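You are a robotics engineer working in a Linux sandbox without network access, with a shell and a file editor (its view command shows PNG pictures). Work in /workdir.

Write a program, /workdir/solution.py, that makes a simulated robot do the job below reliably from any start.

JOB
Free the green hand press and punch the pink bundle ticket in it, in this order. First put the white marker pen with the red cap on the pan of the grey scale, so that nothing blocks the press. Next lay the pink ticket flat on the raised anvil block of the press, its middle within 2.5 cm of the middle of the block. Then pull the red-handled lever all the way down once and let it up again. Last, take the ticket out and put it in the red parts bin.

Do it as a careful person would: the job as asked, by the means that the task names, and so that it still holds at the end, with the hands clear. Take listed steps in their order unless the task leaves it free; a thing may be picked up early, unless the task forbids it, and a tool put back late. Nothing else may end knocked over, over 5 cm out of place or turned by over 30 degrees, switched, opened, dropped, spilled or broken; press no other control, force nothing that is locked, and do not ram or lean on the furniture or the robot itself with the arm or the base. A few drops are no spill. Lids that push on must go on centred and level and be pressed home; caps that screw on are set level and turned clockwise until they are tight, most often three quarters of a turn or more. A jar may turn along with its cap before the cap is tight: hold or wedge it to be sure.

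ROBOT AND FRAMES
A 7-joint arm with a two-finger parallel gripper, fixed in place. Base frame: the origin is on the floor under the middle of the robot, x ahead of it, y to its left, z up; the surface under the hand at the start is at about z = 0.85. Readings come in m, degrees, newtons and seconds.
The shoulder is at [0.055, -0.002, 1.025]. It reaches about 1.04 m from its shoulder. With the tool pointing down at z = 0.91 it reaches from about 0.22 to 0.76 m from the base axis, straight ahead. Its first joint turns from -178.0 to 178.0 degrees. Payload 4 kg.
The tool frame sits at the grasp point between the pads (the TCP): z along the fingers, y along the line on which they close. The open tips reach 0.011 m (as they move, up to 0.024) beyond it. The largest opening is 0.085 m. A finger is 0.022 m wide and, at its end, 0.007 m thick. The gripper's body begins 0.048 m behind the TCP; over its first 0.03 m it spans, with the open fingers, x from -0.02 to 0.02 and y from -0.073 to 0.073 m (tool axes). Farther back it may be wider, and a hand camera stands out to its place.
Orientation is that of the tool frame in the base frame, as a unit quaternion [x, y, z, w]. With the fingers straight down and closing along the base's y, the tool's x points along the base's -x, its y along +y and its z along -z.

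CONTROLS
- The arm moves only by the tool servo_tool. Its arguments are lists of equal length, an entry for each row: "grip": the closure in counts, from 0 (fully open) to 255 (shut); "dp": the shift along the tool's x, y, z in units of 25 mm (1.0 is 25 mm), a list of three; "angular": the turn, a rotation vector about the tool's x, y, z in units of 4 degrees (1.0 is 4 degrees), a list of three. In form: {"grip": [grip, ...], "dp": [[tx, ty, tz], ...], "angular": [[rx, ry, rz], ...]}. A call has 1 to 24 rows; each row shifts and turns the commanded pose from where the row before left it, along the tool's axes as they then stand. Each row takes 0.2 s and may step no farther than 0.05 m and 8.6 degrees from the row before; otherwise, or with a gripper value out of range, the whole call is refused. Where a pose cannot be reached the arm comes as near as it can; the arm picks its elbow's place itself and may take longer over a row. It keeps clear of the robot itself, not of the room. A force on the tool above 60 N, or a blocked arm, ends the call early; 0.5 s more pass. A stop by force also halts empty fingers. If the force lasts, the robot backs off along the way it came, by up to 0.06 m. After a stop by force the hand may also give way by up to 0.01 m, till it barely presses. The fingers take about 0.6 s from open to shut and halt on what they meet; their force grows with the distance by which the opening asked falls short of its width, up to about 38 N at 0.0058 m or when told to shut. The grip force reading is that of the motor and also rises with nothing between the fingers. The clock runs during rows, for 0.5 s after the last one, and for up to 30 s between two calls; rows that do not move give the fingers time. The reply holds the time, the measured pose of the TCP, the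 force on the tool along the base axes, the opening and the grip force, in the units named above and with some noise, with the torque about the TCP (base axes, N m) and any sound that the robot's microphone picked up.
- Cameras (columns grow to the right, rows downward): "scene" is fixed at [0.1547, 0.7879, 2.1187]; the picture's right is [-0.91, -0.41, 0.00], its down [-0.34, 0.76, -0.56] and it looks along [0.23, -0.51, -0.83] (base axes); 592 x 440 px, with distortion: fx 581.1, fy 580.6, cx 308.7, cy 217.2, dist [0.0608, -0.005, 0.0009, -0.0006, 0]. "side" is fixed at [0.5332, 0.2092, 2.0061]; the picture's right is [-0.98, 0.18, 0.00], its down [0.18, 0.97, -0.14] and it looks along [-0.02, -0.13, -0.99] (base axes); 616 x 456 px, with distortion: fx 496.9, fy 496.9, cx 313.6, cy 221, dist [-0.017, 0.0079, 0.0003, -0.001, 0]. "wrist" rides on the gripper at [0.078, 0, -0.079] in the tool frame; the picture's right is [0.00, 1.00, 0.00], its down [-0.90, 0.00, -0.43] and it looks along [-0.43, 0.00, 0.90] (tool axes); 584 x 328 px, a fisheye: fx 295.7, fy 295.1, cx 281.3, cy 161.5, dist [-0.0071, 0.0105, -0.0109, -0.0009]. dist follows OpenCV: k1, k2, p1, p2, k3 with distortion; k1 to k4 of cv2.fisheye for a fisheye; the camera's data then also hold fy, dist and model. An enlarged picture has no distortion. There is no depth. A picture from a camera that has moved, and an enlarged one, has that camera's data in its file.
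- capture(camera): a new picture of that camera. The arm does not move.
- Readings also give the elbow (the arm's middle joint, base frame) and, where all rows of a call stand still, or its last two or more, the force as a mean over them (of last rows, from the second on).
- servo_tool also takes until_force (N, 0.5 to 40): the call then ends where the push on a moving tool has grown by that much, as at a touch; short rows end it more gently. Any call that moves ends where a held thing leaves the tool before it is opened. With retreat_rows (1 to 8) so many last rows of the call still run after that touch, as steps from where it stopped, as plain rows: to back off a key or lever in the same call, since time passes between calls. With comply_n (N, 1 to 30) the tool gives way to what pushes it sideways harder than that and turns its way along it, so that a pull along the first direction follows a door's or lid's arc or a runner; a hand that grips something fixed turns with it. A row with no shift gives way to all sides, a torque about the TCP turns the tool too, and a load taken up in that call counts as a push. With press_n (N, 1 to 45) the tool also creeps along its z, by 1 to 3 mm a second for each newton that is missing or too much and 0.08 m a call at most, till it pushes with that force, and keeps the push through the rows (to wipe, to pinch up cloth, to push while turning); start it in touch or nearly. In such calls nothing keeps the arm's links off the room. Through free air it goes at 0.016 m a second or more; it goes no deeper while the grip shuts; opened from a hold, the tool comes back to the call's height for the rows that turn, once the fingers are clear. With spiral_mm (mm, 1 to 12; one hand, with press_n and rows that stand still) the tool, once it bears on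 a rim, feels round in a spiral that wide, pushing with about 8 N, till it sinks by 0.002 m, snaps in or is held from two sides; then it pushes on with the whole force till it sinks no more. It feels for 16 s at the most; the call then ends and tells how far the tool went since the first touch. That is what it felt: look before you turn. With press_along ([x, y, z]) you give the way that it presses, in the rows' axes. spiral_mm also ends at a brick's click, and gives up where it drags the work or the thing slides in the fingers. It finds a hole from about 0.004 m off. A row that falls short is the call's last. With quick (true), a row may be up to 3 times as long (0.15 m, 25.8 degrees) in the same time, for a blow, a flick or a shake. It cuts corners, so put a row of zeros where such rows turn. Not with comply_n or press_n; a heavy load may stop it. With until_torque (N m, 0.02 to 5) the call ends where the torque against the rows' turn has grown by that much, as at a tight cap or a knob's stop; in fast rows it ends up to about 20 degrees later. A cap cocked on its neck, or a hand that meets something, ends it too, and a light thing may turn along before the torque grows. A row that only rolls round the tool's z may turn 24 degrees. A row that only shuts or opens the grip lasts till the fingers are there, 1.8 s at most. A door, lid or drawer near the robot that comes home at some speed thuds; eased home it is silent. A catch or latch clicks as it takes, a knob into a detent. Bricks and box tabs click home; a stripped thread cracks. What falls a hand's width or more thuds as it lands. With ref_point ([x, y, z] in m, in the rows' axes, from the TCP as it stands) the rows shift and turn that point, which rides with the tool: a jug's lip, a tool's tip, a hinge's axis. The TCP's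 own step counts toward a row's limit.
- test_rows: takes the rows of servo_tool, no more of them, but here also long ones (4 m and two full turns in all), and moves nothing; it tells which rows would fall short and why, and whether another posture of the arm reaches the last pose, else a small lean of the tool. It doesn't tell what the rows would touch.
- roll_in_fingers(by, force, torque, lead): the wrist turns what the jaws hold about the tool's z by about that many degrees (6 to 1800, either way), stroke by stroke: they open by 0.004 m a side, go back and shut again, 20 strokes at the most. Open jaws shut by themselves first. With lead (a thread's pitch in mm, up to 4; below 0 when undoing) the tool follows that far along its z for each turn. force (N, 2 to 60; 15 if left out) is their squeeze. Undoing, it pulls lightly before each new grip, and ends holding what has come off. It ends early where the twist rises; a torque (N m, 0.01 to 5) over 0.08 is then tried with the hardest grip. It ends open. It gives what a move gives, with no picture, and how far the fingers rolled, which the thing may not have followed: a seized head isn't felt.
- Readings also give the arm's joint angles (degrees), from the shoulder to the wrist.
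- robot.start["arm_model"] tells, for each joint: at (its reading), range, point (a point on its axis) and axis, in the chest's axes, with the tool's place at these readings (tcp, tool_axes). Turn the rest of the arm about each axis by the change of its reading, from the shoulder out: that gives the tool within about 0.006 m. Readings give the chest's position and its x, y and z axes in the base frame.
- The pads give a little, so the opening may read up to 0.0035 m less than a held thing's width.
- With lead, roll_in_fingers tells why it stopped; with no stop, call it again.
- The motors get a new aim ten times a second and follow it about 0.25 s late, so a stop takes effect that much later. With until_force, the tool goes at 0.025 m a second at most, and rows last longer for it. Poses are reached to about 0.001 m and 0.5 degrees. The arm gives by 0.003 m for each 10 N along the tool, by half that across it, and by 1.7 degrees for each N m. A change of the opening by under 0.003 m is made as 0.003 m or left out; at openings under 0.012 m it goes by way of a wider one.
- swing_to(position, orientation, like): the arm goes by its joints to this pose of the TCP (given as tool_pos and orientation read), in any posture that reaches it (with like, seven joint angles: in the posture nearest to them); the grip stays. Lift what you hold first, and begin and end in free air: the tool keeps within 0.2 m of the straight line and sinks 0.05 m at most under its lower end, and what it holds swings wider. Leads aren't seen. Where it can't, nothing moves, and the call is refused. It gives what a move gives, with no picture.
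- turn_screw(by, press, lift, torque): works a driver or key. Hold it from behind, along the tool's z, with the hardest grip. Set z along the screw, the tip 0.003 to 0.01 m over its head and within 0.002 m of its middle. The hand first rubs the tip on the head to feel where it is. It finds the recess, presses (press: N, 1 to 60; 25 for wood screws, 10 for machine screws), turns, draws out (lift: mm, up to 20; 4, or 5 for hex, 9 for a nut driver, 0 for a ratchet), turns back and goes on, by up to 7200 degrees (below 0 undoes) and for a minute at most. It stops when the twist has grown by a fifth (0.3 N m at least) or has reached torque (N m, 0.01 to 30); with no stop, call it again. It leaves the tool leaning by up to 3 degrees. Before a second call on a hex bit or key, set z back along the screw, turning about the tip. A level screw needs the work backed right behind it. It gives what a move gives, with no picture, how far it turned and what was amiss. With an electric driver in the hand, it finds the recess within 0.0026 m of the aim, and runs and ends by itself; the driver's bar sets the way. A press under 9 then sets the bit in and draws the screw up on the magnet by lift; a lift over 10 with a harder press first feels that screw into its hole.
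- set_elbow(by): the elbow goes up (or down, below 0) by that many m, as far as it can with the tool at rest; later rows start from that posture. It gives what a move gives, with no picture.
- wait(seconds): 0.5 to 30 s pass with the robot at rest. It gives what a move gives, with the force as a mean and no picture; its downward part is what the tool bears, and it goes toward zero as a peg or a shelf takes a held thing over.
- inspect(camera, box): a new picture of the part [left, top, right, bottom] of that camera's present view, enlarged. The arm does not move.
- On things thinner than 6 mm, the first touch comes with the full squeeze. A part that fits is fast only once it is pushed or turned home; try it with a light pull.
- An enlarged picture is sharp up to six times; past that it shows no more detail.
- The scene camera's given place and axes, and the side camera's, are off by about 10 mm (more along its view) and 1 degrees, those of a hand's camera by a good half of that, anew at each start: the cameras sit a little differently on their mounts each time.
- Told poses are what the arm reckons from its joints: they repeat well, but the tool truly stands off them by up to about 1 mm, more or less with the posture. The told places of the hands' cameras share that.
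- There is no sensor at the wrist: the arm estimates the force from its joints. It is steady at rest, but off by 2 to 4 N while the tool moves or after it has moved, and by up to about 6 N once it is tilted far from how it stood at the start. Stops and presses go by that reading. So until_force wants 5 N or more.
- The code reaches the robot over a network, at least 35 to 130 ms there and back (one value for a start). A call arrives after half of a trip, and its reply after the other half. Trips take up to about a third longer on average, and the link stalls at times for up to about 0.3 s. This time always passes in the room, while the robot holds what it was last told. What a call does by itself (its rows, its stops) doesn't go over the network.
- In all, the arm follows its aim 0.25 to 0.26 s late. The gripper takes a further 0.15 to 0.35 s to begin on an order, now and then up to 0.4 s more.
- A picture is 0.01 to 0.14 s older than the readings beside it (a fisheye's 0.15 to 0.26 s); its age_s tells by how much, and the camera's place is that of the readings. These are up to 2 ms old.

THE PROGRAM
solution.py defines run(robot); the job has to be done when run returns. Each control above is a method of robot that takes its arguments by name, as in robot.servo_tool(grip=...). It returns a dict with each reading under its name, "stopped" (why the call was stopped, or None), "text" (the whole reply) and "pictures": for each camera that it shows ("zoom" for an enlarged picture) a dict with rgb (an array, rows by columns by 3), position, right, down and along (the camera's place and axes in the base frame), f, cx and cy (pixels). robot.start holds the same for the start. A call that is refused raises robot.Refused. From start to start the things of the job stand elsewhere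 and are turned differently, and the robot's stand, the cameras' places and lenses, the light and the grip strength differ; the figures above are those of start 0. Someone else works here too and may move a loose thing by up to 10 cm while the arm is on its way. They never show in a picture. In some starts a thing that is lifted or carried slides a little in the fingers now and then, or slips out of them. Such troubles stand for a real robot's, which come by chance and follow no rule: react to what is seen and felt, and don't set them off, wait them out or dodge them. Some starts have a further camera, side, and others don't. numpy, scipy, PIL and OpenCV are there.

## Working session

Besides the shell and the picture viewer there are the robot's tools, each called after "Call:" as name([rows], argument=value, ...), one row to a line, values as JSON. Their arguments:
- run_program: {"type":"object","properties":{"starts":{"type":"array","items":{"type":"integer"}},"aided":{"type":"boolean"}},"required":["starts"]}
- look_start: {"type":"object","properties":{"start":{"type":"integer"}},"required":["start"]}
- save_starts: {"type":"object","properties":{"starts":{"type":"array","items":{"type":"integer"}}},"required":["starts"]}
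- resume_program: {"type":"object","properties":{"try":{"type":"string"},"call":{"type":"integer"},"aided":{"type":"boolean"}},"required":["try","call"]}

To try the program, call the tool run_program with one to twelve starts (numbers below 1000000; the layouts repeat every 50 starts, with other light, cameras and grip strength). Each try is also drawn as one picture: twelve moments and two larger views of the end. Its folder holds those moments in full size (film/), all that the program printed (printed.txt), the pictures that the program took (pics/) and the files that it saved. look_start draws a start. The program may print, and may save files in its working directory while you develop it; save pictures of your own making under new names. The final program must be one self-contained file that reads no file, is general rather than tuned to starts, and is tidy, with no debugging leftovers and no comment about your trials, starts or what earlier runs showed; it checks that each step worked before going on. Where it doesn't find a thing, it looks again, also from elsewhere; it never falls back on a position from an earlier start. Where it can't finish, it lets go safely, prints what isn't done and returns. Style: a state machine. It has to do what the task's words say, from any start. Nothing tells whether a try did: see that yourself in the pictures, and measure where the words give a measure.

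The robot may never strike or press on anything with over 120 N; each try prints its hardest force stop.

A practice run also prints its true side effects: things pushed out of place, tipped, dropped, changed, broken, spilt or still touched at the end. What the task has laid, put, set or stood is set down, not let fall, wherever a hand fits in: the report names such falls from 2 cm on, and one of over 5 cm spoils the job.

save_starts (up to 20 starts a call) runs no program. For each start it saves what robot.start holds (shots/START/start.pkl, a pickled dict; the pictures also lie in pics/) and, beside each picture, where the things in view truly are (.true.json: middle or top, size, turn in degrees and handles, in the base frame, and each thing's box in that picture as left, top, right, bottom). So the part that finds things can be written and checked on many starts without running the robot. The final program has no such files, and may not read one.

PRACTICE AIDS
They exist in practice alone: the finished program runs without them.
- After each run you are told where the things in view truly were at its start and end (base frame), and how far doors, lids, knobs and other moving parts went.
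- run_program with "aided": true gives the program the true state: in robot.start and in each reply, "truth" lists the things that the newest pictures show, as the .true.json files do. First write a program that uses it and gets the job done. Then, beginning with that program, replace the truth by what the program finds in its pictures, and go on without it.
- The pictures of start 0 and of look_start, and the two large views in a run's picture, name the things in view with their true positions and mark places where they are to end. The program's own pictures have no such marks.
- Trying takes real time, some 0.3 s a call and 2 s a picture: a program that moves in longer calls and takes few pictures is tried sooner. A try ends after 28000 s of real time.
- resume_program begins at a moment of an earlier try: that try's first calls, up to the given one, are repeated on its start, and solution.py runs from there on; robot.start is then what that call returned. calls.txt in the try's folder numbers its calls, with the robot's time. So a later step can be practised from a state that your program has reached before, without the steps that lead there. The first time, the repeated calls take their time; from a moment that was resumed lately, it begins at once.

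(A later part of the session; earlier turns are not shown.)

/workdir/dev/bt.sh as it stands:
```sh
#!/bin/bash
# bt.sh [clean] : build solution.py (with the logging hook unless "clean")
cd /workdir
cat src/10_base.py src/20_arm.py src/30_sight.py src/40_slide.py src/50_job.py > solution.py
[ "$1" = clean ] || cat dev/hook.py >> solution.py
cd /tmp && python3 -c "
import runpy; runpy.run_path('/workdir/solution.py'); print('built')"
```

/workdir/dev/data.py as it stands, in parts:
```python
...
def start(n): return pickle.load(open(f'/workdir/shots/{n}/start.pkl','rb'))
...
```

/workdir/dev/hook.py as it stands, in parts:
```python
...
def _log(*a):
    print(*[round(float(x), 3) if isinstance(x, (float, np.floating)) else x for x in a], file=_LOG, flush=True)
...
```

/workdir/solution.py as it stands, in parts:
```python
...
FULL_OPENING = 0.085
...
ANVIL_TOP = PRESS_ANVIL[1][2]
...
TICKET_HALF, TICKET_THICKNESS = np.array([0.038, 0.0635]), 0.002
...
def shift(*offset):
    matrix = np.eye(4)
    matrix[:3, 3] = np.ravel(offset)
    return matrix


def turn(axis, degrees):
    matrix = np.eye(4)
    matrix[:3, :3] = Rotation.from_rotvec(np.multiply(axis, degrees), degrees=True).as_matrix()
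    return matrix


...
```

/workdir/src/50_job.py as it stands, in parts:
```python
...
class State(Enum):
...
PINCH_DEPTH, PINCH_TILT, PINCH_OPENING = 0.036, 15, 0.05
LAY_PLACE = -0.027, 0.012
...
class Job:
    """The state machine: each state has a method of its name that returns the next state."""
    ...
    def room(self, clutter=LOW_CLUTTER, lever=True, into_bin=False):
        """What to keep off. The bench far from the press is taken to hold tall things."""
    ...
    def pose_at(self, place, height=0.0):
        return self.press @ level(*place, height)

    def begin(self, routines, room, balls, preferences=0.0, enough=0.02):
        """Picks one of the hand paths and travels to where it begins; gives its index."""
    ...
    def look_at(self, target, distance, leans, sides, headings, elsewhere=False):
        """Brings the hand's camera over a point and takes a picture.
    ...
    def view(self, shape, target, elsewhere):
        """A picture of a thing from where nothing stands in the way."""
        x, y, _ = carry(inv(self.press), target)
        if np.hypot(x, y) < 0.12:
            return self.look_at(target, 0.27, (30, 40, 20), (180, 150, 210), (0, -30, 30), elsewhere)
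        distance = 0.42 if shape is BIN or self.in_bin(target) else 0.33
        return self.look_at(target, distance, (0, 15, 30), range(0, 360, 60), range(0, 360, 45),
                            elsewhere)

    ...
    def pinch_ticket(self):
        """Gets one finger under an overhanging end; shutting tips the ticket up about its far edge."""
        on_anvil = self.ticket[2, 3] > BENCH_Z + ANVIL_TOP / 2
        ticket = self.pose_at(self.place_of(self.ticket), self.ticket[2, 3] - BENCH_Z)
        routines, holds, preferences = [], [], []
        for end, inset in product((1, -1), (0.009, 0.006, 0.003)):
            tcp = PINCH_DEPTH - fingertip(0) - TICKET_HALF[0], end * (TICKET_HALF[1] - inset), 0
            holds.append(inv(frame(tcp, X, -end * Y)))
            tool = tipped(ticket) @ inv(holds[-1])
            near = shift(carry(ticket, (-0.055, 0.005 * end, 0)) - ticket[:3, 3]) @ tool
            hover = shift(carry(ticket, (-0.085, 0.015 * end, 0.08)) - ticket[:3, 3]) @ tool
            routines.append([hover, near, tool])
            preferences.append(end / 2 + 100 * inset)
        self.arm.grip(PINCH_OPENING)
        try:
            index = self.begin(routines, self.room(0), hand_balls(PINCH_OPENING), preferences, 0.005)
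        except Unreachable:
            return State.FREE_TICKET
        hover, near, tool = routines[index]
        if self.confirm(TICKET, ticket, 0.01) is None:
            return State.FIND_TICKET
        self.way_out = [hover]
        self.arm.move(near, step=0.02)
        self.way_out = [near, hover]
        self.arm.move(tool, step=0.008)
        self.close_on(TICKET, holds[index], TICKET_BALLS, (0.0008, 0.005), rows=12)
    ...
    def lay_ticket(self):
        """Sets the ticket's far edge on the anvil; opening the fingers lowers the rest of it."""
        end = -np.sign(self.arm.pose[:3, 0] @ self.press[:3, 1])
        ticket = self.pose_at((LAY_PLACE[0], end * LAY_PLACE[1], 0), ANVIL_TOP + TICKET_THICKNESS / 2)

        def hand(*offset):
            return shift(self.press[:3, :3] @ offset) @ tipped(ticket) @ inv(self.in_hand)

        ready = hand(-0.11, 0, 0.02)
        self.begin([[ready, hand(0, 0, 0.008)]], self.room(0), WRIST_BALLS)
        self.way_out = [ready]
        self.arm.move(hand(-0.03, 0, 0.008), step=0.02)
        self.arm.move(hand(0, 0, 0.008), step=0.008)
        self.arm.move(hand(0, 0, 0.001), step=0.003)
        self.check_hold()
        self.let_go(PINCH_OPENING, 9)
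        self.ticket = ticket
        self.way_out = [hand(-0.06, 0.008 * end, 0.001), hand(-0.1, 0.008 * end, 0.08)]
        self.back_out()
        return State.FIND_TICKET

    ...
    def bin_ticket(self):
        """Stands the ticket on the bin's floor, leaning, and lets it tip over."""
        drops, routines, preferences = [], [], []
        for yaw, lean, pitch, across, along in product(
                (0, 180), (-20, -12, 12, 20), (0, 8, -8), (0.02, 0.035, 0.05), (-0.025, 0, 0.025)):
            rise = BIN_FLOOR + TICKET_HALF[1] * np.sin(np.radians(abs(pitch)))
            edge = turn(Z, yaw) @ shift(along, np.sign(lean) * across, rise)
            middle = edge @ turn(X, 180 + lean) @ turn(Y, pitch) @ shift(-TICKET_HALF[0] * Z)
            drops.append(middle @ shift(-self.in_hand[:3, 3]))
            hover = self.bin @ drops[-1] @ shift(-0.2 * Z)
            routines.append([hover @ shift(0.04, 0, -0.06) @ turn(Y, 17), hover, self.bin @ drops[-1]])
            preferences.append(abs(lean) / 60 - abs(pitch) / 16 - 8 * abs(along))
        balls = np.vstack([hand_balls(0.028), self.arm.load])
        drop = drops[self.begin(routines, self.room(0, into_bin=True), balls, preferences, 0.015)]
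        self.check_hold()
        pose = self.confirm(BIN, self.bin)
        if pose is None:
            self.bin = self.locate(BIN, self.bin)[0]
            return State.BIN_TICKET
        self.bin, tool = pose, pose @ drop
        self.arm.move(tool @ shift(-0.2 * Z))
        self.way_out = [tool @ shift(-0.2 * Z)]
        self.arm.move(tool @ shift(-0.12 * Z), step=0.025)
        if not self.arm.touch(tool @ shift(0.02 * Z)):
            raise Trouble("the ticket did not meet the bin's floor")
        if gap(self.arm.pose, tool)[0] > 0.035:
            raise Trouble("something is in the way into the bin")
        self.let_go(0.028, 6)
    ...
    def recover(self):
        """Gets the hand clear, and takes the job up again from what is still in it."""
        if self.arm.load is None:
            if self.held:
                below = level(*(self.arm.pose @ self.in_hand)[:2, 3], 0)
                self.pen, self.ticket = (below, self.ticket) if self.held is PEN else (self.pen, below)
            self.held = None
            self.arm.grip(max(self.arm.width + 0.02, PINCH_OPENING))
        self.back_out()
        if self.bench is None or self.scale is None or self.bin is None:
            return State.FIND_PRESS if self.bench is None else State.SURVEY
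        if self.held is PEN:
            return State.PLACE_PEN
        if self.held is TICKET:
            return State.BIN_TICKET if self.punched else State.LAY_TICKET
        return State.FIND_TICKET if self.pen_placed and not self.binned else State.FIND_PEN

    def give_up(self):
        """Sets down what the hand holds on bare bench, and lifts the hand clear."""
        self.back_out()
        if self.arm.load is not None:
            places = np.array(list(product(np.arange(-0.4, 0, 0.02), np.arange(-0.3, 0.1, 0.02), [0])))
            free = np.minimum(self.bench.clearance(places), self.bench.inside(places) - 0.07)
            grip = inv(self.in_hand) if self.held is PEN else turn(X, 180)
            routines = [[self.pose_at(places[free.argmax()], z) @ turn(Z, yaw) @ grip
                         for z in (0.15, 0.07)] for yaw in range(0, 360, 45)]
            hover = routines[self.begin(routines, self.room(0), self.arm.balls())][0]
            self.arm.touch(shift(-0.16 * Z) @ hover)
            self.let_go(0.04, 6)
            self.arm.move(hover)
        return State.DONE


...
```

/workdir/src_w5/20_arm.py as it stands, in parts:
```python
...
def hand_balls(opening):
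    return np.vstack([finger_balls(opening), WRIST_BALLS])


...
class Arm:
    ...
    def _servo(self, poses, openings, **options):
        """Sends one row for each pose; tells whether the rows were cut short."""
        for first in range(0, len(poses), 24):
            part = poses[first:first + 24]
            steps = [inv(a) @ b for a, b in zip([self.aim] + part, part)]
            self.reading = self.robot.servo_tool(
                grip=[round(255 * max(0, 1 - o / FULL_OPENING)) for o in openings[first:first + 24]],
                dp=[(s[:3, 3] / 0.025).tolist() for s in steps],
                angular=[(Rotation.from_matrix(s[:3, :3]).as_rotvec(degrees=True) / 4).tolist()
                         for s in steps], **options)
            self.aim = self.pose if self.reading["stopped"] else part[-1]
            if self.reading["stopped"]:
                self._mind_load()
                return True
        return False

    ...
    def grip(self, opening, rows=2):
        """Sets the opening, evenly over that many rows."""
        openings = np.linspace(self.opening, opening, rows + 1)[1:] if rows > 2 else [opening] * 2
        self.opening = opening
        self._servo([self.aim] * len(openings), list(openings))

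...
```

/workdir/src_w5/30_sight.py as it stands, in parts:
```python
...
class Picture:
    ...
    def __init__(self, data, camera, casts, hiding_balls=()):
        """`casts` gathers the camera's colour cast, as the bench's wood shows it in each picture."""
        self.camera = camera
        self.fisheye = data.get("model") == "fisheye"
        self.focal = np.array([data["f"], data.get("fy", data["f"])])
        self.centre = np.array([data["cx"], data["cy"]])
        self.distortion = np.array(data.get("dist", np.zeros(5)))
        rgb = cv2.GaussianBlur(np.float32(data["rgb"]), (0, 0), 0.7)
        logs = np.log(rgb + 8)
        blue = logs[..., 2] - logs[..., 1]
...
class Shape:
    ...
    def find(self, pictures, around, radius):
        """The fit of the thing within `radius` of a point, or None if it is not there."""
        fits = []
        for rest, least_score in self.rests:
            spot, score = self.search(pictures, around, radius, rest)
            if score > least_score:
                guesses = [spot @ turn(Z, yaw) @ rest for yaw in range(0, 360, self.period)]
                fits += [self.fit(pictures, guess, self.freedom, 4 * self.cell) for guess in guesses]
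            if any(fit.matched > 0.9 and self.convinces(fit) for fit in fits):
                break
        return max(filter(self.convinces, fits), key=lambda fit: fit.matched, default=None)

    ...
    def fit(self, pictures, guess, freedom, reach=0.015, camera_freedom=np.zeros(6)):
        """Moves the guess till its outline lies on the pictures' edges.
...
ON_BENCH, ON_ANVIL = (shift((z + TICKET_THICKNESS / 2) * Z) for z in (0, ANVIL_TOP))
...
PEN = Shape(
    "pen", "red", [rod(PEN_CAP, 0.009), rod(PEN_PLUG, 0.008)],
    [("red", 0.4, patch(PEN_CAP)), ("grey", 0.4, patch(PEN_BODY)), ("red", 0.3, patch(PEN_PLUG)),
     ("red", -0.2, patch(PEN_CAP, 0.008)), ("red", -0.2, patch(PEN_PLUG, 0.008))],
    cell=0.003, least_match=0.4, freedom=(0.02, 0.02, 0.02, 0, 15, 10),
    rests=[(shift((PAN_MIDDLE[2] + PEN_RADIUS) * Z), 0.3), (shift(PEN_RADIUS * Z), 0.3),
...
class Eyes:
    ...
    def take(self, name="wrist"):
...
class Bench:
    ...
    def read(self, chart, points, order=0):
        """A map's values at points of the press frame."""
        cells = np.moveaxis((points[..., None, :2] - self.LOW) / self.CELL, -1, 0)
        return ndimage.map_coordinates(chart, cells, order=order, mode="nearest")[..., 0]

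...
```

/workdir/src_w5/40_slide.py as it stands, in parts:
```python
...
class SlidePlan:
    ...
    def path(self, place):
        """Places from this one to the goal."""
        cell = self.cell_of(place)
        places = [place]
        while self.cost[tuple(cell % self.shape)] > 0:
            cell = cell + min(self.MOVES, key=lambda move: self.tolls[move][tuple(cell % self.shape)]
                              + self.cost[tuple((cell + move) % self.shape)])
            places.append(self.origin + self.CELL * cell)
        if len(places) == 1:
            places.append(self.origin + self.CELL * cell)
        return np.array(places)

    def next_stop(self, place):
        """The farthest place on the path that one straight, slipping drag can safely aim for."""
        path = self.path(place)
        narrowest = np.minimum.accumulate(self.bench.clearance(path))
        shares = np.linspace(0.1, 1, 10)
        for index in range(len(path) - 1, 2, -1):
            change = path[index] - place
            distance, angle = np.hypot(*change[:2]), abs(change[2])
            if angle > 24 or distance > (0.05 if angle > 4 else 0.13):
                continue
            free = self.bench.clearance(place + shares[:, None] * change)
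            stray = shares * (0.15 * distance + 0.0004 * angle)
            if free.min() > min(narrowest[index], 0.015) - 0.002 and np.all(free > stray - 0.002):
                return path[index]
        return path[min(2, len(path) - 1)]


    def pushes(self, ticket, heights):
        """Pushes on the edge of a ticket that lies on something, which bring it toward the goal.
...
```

```bash
cd /workdir; python3 - <<'E'
def sub(p,*pairs):
    s=open(p).read()
    for a,b in pairs:
        assert s.count(a)==1,(p,a,s.count(a))
        s=s.replace(a,b)
    open(p,'w').write(s)
sub('src/20_arm.py',
('''        for first in range(0, len(poses), 24):
            part = poses[first:first + 24]''','''        counts = [round(255 * max(0, 1 - opening / FULL_OPENING)) for opening in openings]
        for first in range(0, len(poses), 24):
            part = poses[first:first + 24]'''),
('''                grip=[round(255 * max(0, 1 - o / FULL_OPENING)) for o in openings[first:first + 24]],
''','''                grip=counts[first:first + 24],
'''))
sub('src/30_sight.py',
('''"""`casts` gathers the camera's colour cast, as the bench's wood shows it in each picture."""''','''"""`casts` gathers the camera's colour cast, as the bench's wood shows it each time."""'''),
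('''                guesses = [spot @ turn(Z, yaw) @ rest for yaw in range(0, 360, self.period)]
                fits += [self.fit(pictures, guess, self.freedom, 4 * self.cell) for guess in guesses]
''','''                fits += [self.fit(pictures, spot @ turn(Z, yaw) @ rest, self.freedom, 4 * self.cell)
                         for yaw in range(0, 360, self.period)]
'''))
sub('src/40_slide.py',
('''            cell = cell + min(self.MOVES, key=lambda move: self.tolls[move][tuple(cell % self.shape)]
                              + self.cost[tuple((cell + move) % self.shape)])
''','''            cell = cell + min(self.MOVES, key=lambda move: (
                self.tolls[move][tuple(cell % self.shape)]
                + self.cost[tuple((cell + move) % self.shape)]))
'''),
('''        return path[min(2, len(path) - 1)]


''','''        return path[min(2, len(path) - 1)]

'''))
sub('src/50_job.py',
('''            return self.look_at(target, 0.27, (30, 40, 20), (180, 150, 210), (0, -30, 30), elsewhere)
''','''            return self.look_at(target, 0.27, (30, 40, 20), (180, 150, 210), (0, -30, 30),
                                elsewhere)
'''),
('''"""Gets one finger under an overhanging end; shutting tips the ticket up about its far edge."""''','''"""Gets a finger under an overhanging end; shutting tips the ticket about its far edge."""'''),
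('''        self.arm.grip(PINCH_OPENING)
        try:
            index = self.begin(routines, self.room(0), hand_balls(PINCH_OPENING), preferences, 0.005)
''','''        self.arm.grip(PINCH_OPENING)
        try:
            index = self.begin(routines, self.room(0), hand_balls(PINCH_OPENING), preferences,
                               0.005)
'''),
('''        ticket = self.pose_at((LAY_PLACE[0], end * LAY_PLACE[1], 0), ANVIL_TOP + TICKET_THICKNESS / 2)
''','''        ticket = self.pose_at((LAY_PLACE[0], end * LAY_PLACE[1], 0)) @ ON_ANVIL
'''),
('''            hover = self.bin @ drops[-1] @ shift(-0.2 * Z)
            routines.append([hover @ shift(0.04, 0, -0.06) @ turn(Y, 17), hover, self.bin @ drops[-1]])
''','''            tool = self.bin @ drops[-1]
            hover = tool @ shift(-0.2 * Z)
            routines.append([hover @ shift(0.04, 0, -0.06) @ turn(Y, 17), hover, tool])
'''),
('''                self.pen, self.ticket = (below, self.ticket) if self.held is PEN else (self.pen, below)
''','''                if self.held is PEN:
                    self.pen = below
                else:
                    self.ticket = below
'''),
('''            places = np.array(list(product(np.arange(-0.4, 0, 0.02), np.arange(-0.3, 0.1, 0.02), [0])))
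''','''            places = np.mgrid[-0.4:0:0.02, -0.3:0.1:0.02, 0:1].reshape(3, -1).T
'''))
s=open('src/50_job.py').read()
s=s.replace('drops, routines','stands, routines').replace('drops.append','stands.append').replace('drops[','stands[').replace('drop = ','stand = ').replace('pose @ drop','pose @ stand')
open('src/50_job.py','w').write(s)
E
dev/bt.sh clean; python3 dev/lint.py; grep -n "drop\|stand" src/50_job.py
cat > dev/giveup.py <<'E'
# ======== dev: give up on purpose with something in the hand
def _which(j): return int(np.sum(j.arm.robot.start['pictures']['wrist']['rgb'], dtype=np.int64)) % 3
def _force(name, k):
    f = getattr(Job, name)
    def g(self):
        if _which(self) == k:
            _log('STATE', name, 'FORCED GIVE UP'); return State.GIVE_UP
        return f(self)
    setattr(Job, name, g)
_force('place_pen', 0); _force('lay_ticket', 1); _force('bin_ticket', 2)
_gu = Job.give_up
def _gu2(self):
    r = _gu(self); self.eyes.take(); return r
Job.give_up = _gu2
E
dev/bt.sh; cat dev/giveup.py >> solution.py
```

```text
built
unused run
1606 lines
115:        The camera stands toward one of `sides`, and the fingers lie toward one of `headings`
132:        """A picture of a thing from where nothing stands in the way."""
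174:        A pose that was doubted, and then measured alike again, stands.
562:        stands, routines, preferences = [], [], []
568:            stands.append(middle @ shift(-self.in_hand[:3, 3]))
569:            tool = self.bin @ stands[-1]
574:        stand = stands[self.begin(routines, self.room(0, into_bin=True), balls, preferences, 0.015)]
580:        self.bin, tool = pose, pose @ stand
637:    """Blocks for the bin's walls, and for the unknown things that may stand round it."""
built
```

Call:
run_program(starts=[2,8,14,19,30], aided=true)

```text
start 2: the program ran to its end; ended at 90 s after 40 calls; force stops 0; side effects: none; picture: runs/024_start2/film.png
truly, at the start (base frame, m): marker pen middle [0.638, -0.173, 0.907], turned -44.0 degrees; bench scale pan top [0.293, -0.335, 0.868], turned -135.0 degrees; bundle ticket middle [0.44, 0.021, 0.851], turned 45.0 degrees; snap press anvil top [0.651, -0.185, 0.89], turned -135.0 degrees; snap press lever middle [0.645, -0.178, 1.046], turned to -55.0 degrees (shut -55.0, open 0.0); packed bin middle [0.412, -0.525, 0.912], turned 45.0 degrees; leather tab middle [0.421, -0.181, 0.852], turned -135.0 degrees; bench scale middle [0.28, -0.322, 0.859], turned -135.0 degrees
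truly, at the end (base frame, m): marker pen middle [0.51, -0.043, 0.859], turned -45.0 degrees; bench scale pan top [0.293, -0.335, 0.868], turned -135.0 degrees; bundle ticket middle [0.44, 0.021, 0.851], turned 45.0 degrees; snap press anvil top [0.651, -0.185, 0.89], turned -135.0 degrees; snap press lever middle [0.645, -0.178, 1.046], turned to -55.0 degrees (shut -55.0, open 0.0); packed bin middle [0.412, -0.525, 0.912], turned 45.0 degrees; leather tab middle [0.421, -0.181, 0.852], turned -135.0 degrees; count key middle [0.538, -0.327, 0.897], slid to -0.0 (shut 0.0, open 0.005); tally counter middle [0.52, -0.337, 0.871], turned -135.0 degrees; zero key middle [0.508, -0.358, 0.897], slid to -0.0 (shut 0.0, open 0.005); bench scale middle [0.28, -0.322, 0.859], turned -135.0 degrees; bench scale tare button middle [0.18, -0.301, 0.869], slid to -0.0 (shut 0.0, open 0.002)
truly, parts that move: snap press lever turns from -55 (shut) to 0 (open) degrees: -55 at the start, -55 to -55 on the way, -55 at the end; count key slides from 0 (shut) to 5 (open) mm: -0 at the start, -0 to -0 on the way, -0 at the end; zero key slides from 0 (shut) to 5 (open) mm: -0 at the start, -0 to -0 on the way, -0 at the end; bench scale tare button slides from 0 (shut) to 2 (open) mm: -0 at the start, -0 to -0 on the way, -0 at the end; sealer arm turns from -16 (shut) to 0 (open) degrees: -16 at the start, -16 to -16 on the way, -16 at the end
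Not done: the pen is not on the scale's pan
Not done: the ticket is not punched
Not done: the ticket is not in the bin

start 8: the program ran to its end; ended at 165 s after 85 calls; force stops 0; side effects: none; picture: runs/024_start8/film.png
truly, at the start (base frame, m): marker pen middle [0.429, -0.473, 0.907], turned -89.0 degrees; bench scale pan top [0.07, -0.344, 0.868], turned 180.0 degrees; bundle ticket middle [0.361, -0.205, 0.851], turned 0.0 degrees; snap press anvil top [0.43, -0.491, 0.89], turned 180.0 degrees; snap press lever middle [0.43, -0.482, 1.046], turned to -55.0 degrees (shut -55.0, open 0.0); packed bin middle [0.02, -0.563, 0.912], turned 0.0 degrees; leather tab middle [0.27, -0.326, 0.852], turned -180.0 degrees
truly, at the end (base frame, m): marker pen middle [0.068, -0.343, 0.876], turned -134.0 degrees; bench scale pan top [0.07, -0.344, 0.868], turned 180.0 degrees; bundle ticket middle [0.466, -0.23, 0.851], turned -89.0 degrees; snap press anvil top [0.43, -0.491, 0.89], turned 180.0 degrees; snap press lever middle [0.43, -0.482, 1.046], turned to -55.0 degrees (shut -55.0, open 0.0); packed bin middle [0.02, -0.563, 0.912], turned 0.0 degrees; leather tab middle [0.27, -0.326, 0.852], turned -180.0 degrees; count key middle [0.249, -0.512, 0.897], slid to -0.0 (shut 0.0, open 0.005); tally counter middle [0.23, -0.506, 0.871], turned 180.0 degrees; zero key middle [0.206, -0.512, 0.897], slid to -0.0 (shut 0.0, open 0.005); bench scale middle [0.07, -0.326, 0.859], turned 180.0 degrees; bench scale tare button middle [0.015, -0.24, 0.869], slid to -0.0 (shut 0.0, open 0.002)
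truly, parts that move: snap press lever turns from -55 (shut) to 0 (open) degrees: -55 at the start, -55 to -55 on the way, -55 at the end; count key slides from 0 (shut) to 5 (open) mm: -0 at the start, -0 to -0 on the way, -0 at the end; zero key slides from 0 (shut) to 5 (open) mm: -0 at the start, -0 to -0 on the way, -0 at the end; bench scale tare button slides from 0 (shut) to 2 (open) mm: -0 at the start, -0 to -0 on the way, -0 at the end; sealer arm turns from -16 (shut) to 0 (open) degrees: -16 at the start, -16 to -16 on the way, -16 at the end; second left drawer unit drawer slides from 0 (shut) to 475 (open) mm: 0 at the start, 0 to 0 on the way, 0 at the end; top left drawer unit drawer slides from 0 (shut) to 475 (open) mm: 0 at the start, 0 to 0 on the way, 0 at the end
Not done: the ticket is not punched
Not done: the ticket is not in the bin

start 14: the program ran to its end; ended at 76 s after 37 calls; force stops 0; side effects: none; picture: runs/024_start14/film.png
truly, at the start (base frame, m): marker pen middle [0.523, 0.379, 0.907], turned 1.0 degrees; bench scale pan top [0.394, 0.02, 0.868], turned -90.0 degrees; bundle ticket middle [0.322, 0.328, 0.851], turned 90.0 degrees; snap press anvil top [0.541, 0.38, 0.89], turned -90.0 degrees; snap press lever middle [0.532, 0.38, 1.046], turned to -55.0 degrees (shut -55.0, open 0.0); packed bin middle [0.613, -0.03, 0.912], turned 90.0 degrees; bench scale middle [0.376, 0.02, 0.859], turned -90.0 degrees; bench scale tare button middle [0.29, -0.035, 0.869], slid to -0.0 (shut 0.0, open 0.002); zero key middle [0.562, 0.156, 0.897], slid to -0.0 (shut 0.0, open 0.005); sealer arm middle [0.556, -0.286, 0.985], turned to -16.0 degrees (shut -16.0, open 0.0); poly bag middle [0.349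, -0.24, 0.85], its own corners [[0.276, -0.19, 0.85], [0.276, -0.29, 0.851], [0.416, -0.29, 0.85], [0.416, -0.19, 0.85]], 100% lying open; leather tab middle [0.376, 0.22, 0.852], turned -90.0 degrees; count key middle [0.562, 0.199, 0.897], slid to -0.0 (shut 0.0, open 0.005); tally counter middle [0.556, 0.18, 0.871], turned -90.0 degrees; bag sealer middle [0.556, -0.32, 0.9], turned -90.0 degrees
truly, at the end (base frame, m): marker pen middle [0.363, 0.379, 0.86], turned 0.0 degrees; bench scale pan top [0.394, 0.02, 0.868], turned -90.0 degrees; bundle ticket middle [0.322, 0.328, 0.852], turned 90.0 degrees; snap press anvil top [0.541, 0.38, 0.89], turned -90.0 degrees; snap press lever middle [0.532, 0.38, 1.046], turned to -55.0 degrees (shut -55.0, open 0.0); packed bin middle [0.613, -0.03, 0.912], turned 90.0 degrees; leather tab middle [0.376, 0.22, 0.852], turned -90.0 degrees; count key middle [0.562, 0.199, 0.897], slid to -0.0 (shut 0.0, open 0.005); tally counter middle [0.556, 0.18, 0.871], turned -90.0 degrees; zero key middle [0.562, 0.156, 0.897], slid to -0.0 (shut 0.0, open 0.005); bench scale middle [0.376, 0.02, 0.859], turned -90.0 degrees; bench scale tare button middle [0.29, -0.035, 0.869], slid to -0.0 (shut 0.0, open 0.002)
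truly, parts that move: snap press lever turns from -55 (shut) to 0 (open) degrees: -55 at the start, -55 to -55 on the way, -55 at the end; bench scale tare button slides from 0 (shut) to 2 (open) mm: -0 at the start, -0 to -0 on the way, -0 at the end; zero key slides from 0 (shut) to 5 (open) mm: -0 at the start, -0 to -0 on the way, -0 at the end; sealer arm turns from -16 (shut) to 0 (open) degrees: -16 at the start, -16 to -16 on the way, -16 at the end; count key slides from 0 (shut) to 5 (open) mm: -0 at the start, -0 to -0 on the way, -0 at the end
Not done: the pen is not on the scale's pan
Not done: the ticket is not punched
Not done: the ticket is not in the bin

start 19: the program ran to its end; ended at 301 s after 171 calls; force stops 0; side effects: none; picture: runs/024_start19/film.png
truly, at the start (base frame, m): marker pen middle [0.523, 0.479, 0.907], turned 1.0 degrees; bench scale pan top [0.394, 0.12, 0.868], turned -90.0 degrees; bundle ticket middle [0.431, 0.355, 0.851], turned 90.0 degrees; snap press anvil top [0.541, 0.48, 0.89], turned -90.0 degrees; snap press lever middle [0.532, 0.48, 1.046], turned to -55.0 degrees (shut -55.0, open 0.0); packed bin middle [0.736, -0.099, 0.912], turned -172.0 degrees; bench scale tare button middle [0.29, 0.065, 0.869], slid to -0.0 (shut 0.0, open 0.002); bench scale middle [0.376, 0.12, 0.859], turned -90.0 degrees; sealer arm middle [0.556, -0.186, 0.985], turned to -16.0 degrees (shut -16.0, open 0.0); poly bag middle [0.349, -0.14, 0.85], its own corners [[0.276, -0.09, 0.85], [0.276, -0.19, 0.851], [0.416, -0.19, 0.85], [0.416, -0.09, 0.85]], 100% lying open; bag sealer middle [0.556, -0.22, 0.9], turned -90.0 degrees; zero key middle [0.562, 0.256, 0.897], slid to -0.0 (shut 0.0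, open 0.005); poly bag middle [0.349, -0.265, 0.85], its own corners [[0.276, -0.215, 0.85], [0.276, -0.315, 0.851], [0.416, -0.315, 0.85], [0.416, -0.215, 0.85]], 100% lying open; tally counter middle [0.556, 0.28, 0.871], turned -90.0 degrees; count key middle [0.562, 0.299, 0.897], slid to -0.0 (shut 0.0, open 0.005); leather tab middle [0.376, 0.32, 0.852], turned -90.0 degrees
truly, at the end (base frame, m): marker pen middle [0.392, 0.12, 0.877], turned -45.0 degrees; bench scale pan top [0.394, 0.12, 0.868], turned -90.0 degrees; bundle ticket middle [0.322, 0.553, 0.851], turned -44.0 degrees; snap press anvil top [0.541, 0.48, 0.89], turned -90.0 degrees; snap press lever middle [0.532, 0.48, 1.046], turned to -55.0 degrees (shut -55.0, open 0.0); packed bin middle [0.736, -0.099, 0.912], turned -172.0 degrees; leather tab middle [0.376, 0.32, 0.852], turned -90.0 degrees; count key middle [0.562, 0.299, 0.897], slid to -0.0 (shut 0.0, open 0.005); tally counter middle [0.556, 0.28, 0.871], turned -90.0 degrees; zero key middle [0.562, 0.256, 0.897], slid to -0.0 (shut 0.0, open 0.005); bench scale middle [0.376, 0.12, 0.859], turned -90.0 degrees; bench scale tare button middle [0.29, 0.065, 0.869], slid to -0.0 (shut 0.0, open 0.002)
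truly, parts that move: snap press lever turns from -55 (shut) to 0 (open) degrees: -55 at the start, -55 to 0 on the way, -55 at the end; bench scale tare button slides from 0 (shut) to 2 (open) mm: -0 at the start, -0 to -0 on the way, -0 at the end; sealer arm turns from -16 (shut) to 0 (open) degrees: -16 at the start, -16 to -16 on the way, -16 at the end; zero key slides from 0 (shut) to 5 (open) mm: -0 at the start, -0 to -0 on the way, -0 at the end; count key slides from 0 (shut) to 5 (open) mm: -0 at the start, -0 to -0 on the way, -0 at the end; second left drawer unit drawer slides from 0 (shut) to 475 (open) mm: 0 at the start, 0 to 0 on the way, 0 at the end; third left drawer unit drawer slides from 0 (shut) to 475 (open) mm: -0 at the start, -0 to -0 on the way, -0 at the end
Not done: the ticket is not in the bin

start 30: the program ran to its end; ended at 158 s after 81 calls; force stops 0; side effects: none; picture: runs/024_start30/film.png
truly, at the start (base frame, m): marker pen middle [0.573, 0.329, 0.907], turned 1.0 degrees; bench scale pan top [0.444, -0.03, 0.868], turned -90.0 degrees; bundle ticket middle [0.383, 0.321, 0.851], turned 90.0 degrees; snap press anvil top [0.591, 0.33, 0.89], turned -90.0 degrees; snap press lever middle [0.582, 0.33, 1.046], turned to -55.0 degrees (shut -55.0, open 0.0); packed bin middle [0.663, -0.08, 0.912], turned 90.0 degrees; bench scale tare button middle [0.34, -0.085, 0.869], slid to -0.0 (shut 0.0, open 0.002); bench scale middle [0.426, -0.03, 0.859], turned -90.0 degrees; leather tab middle [0.426, 0.17, 0.852], turned -90.0 degrees; zero key middle [0.612, 0.106, 0.897], slid to -0.0 (shut 0.0, open 0.005); poly bag middle [0.399, -0.29, 0.85], its own corners [[0.326, -0.24, 0.85],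 [0.326, -0.34, 0.851], [0.466, -0.34, 0.85], [0.466, -0.24, 0.85]], 100% lying open; count key middle [0.612, 0.149, 0.897], slid to -0.0 (shut 0.0, open 0.005); tally counter middle [0.606, 0.13, 0.871], turned -90.0 degrees; sealer arm middle [0.606, -0.336, 0.985], turned to -16.0 degrees (shut -16.0, open 0.0); top left drawer unit drawer middle [0.513, 0.099, 0.729], slid to 0.0 (shut 0.0, open 0.475)
truly, at the end (base frame, m): marker pen middle [0.442, -0.03, 0.876], turned -45.0 degrees; bench scale pan top [0.444, -0.03, 0.868], turned -90.0 degrees; bundle ticket middle [0.379, 0.398, 0.851], turned -45.0 degrees; snap press anvil top [0.591, 0.33, 0.89], turned -90.0 degrees; snap press lever middle [0.582, 0.33, 1.046], turned to -55.0 degrees (shut -55.0, open 0.0); packed bin middle [0.663, -0.08, 0.912], turned 90.0 degrees; leather tab middle [0.426, 0.17, 0.852], turned -90.0 degrees; count key middle [0.612, 0.149, 0.897], slid to -0.0 (shut 0.0, open 0.005); tally counter middle [0.606, 0.13, 0.871], turned -90.0 degrees; zero key middle [0.612, 0.106, 0.897], slid to -0.0 (shut 0.0, open 0.005); top left drawer unit drawer middle [0.513, 0.099, 0.729], slid to 0.0 (shut 0.0, open 0.475); bench scale middle [0.426, -0.03, 0.859], turned -90.0 degrees; bench scale tare button middle [0.34, -0.085, 0.869], slid to -0.0 (shut 0.0, open 0.002)
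truly, parts that move: snap press lever turns from -55 (shut) to 0 (open) degrees: -55 at the start, -55 to -55 on the way, -55 at the end; bench scale tare button slides from 0 (shut) to 2 (open) mm: -0 at the start, -0 to -0 on the way, -0 at the end; zero key slides from 0 (shut) to 5 (open) mm: -0 at the start, -0 to -0 on the way, -0 at the end; count key slides from 0 (shut) to 5 (open) mm: -0 at the start, -0 to -0 on the way, -0 at the end; sealer arm turns from -16 (shut) to 0 (open) degrees: -16 at the start, -16 to -16 on the way, -16 at the end; top left drawer unit drawer slides from 0 (shut) to 475 (open) mm: 0 at the start, 0 to 0 on the way, 0 at the end
Not done: the ticket is not punched
Not done: the ticket is not in the bin
```

```bash
cd /workdir; dev/bt.sh
```

```text
built
```

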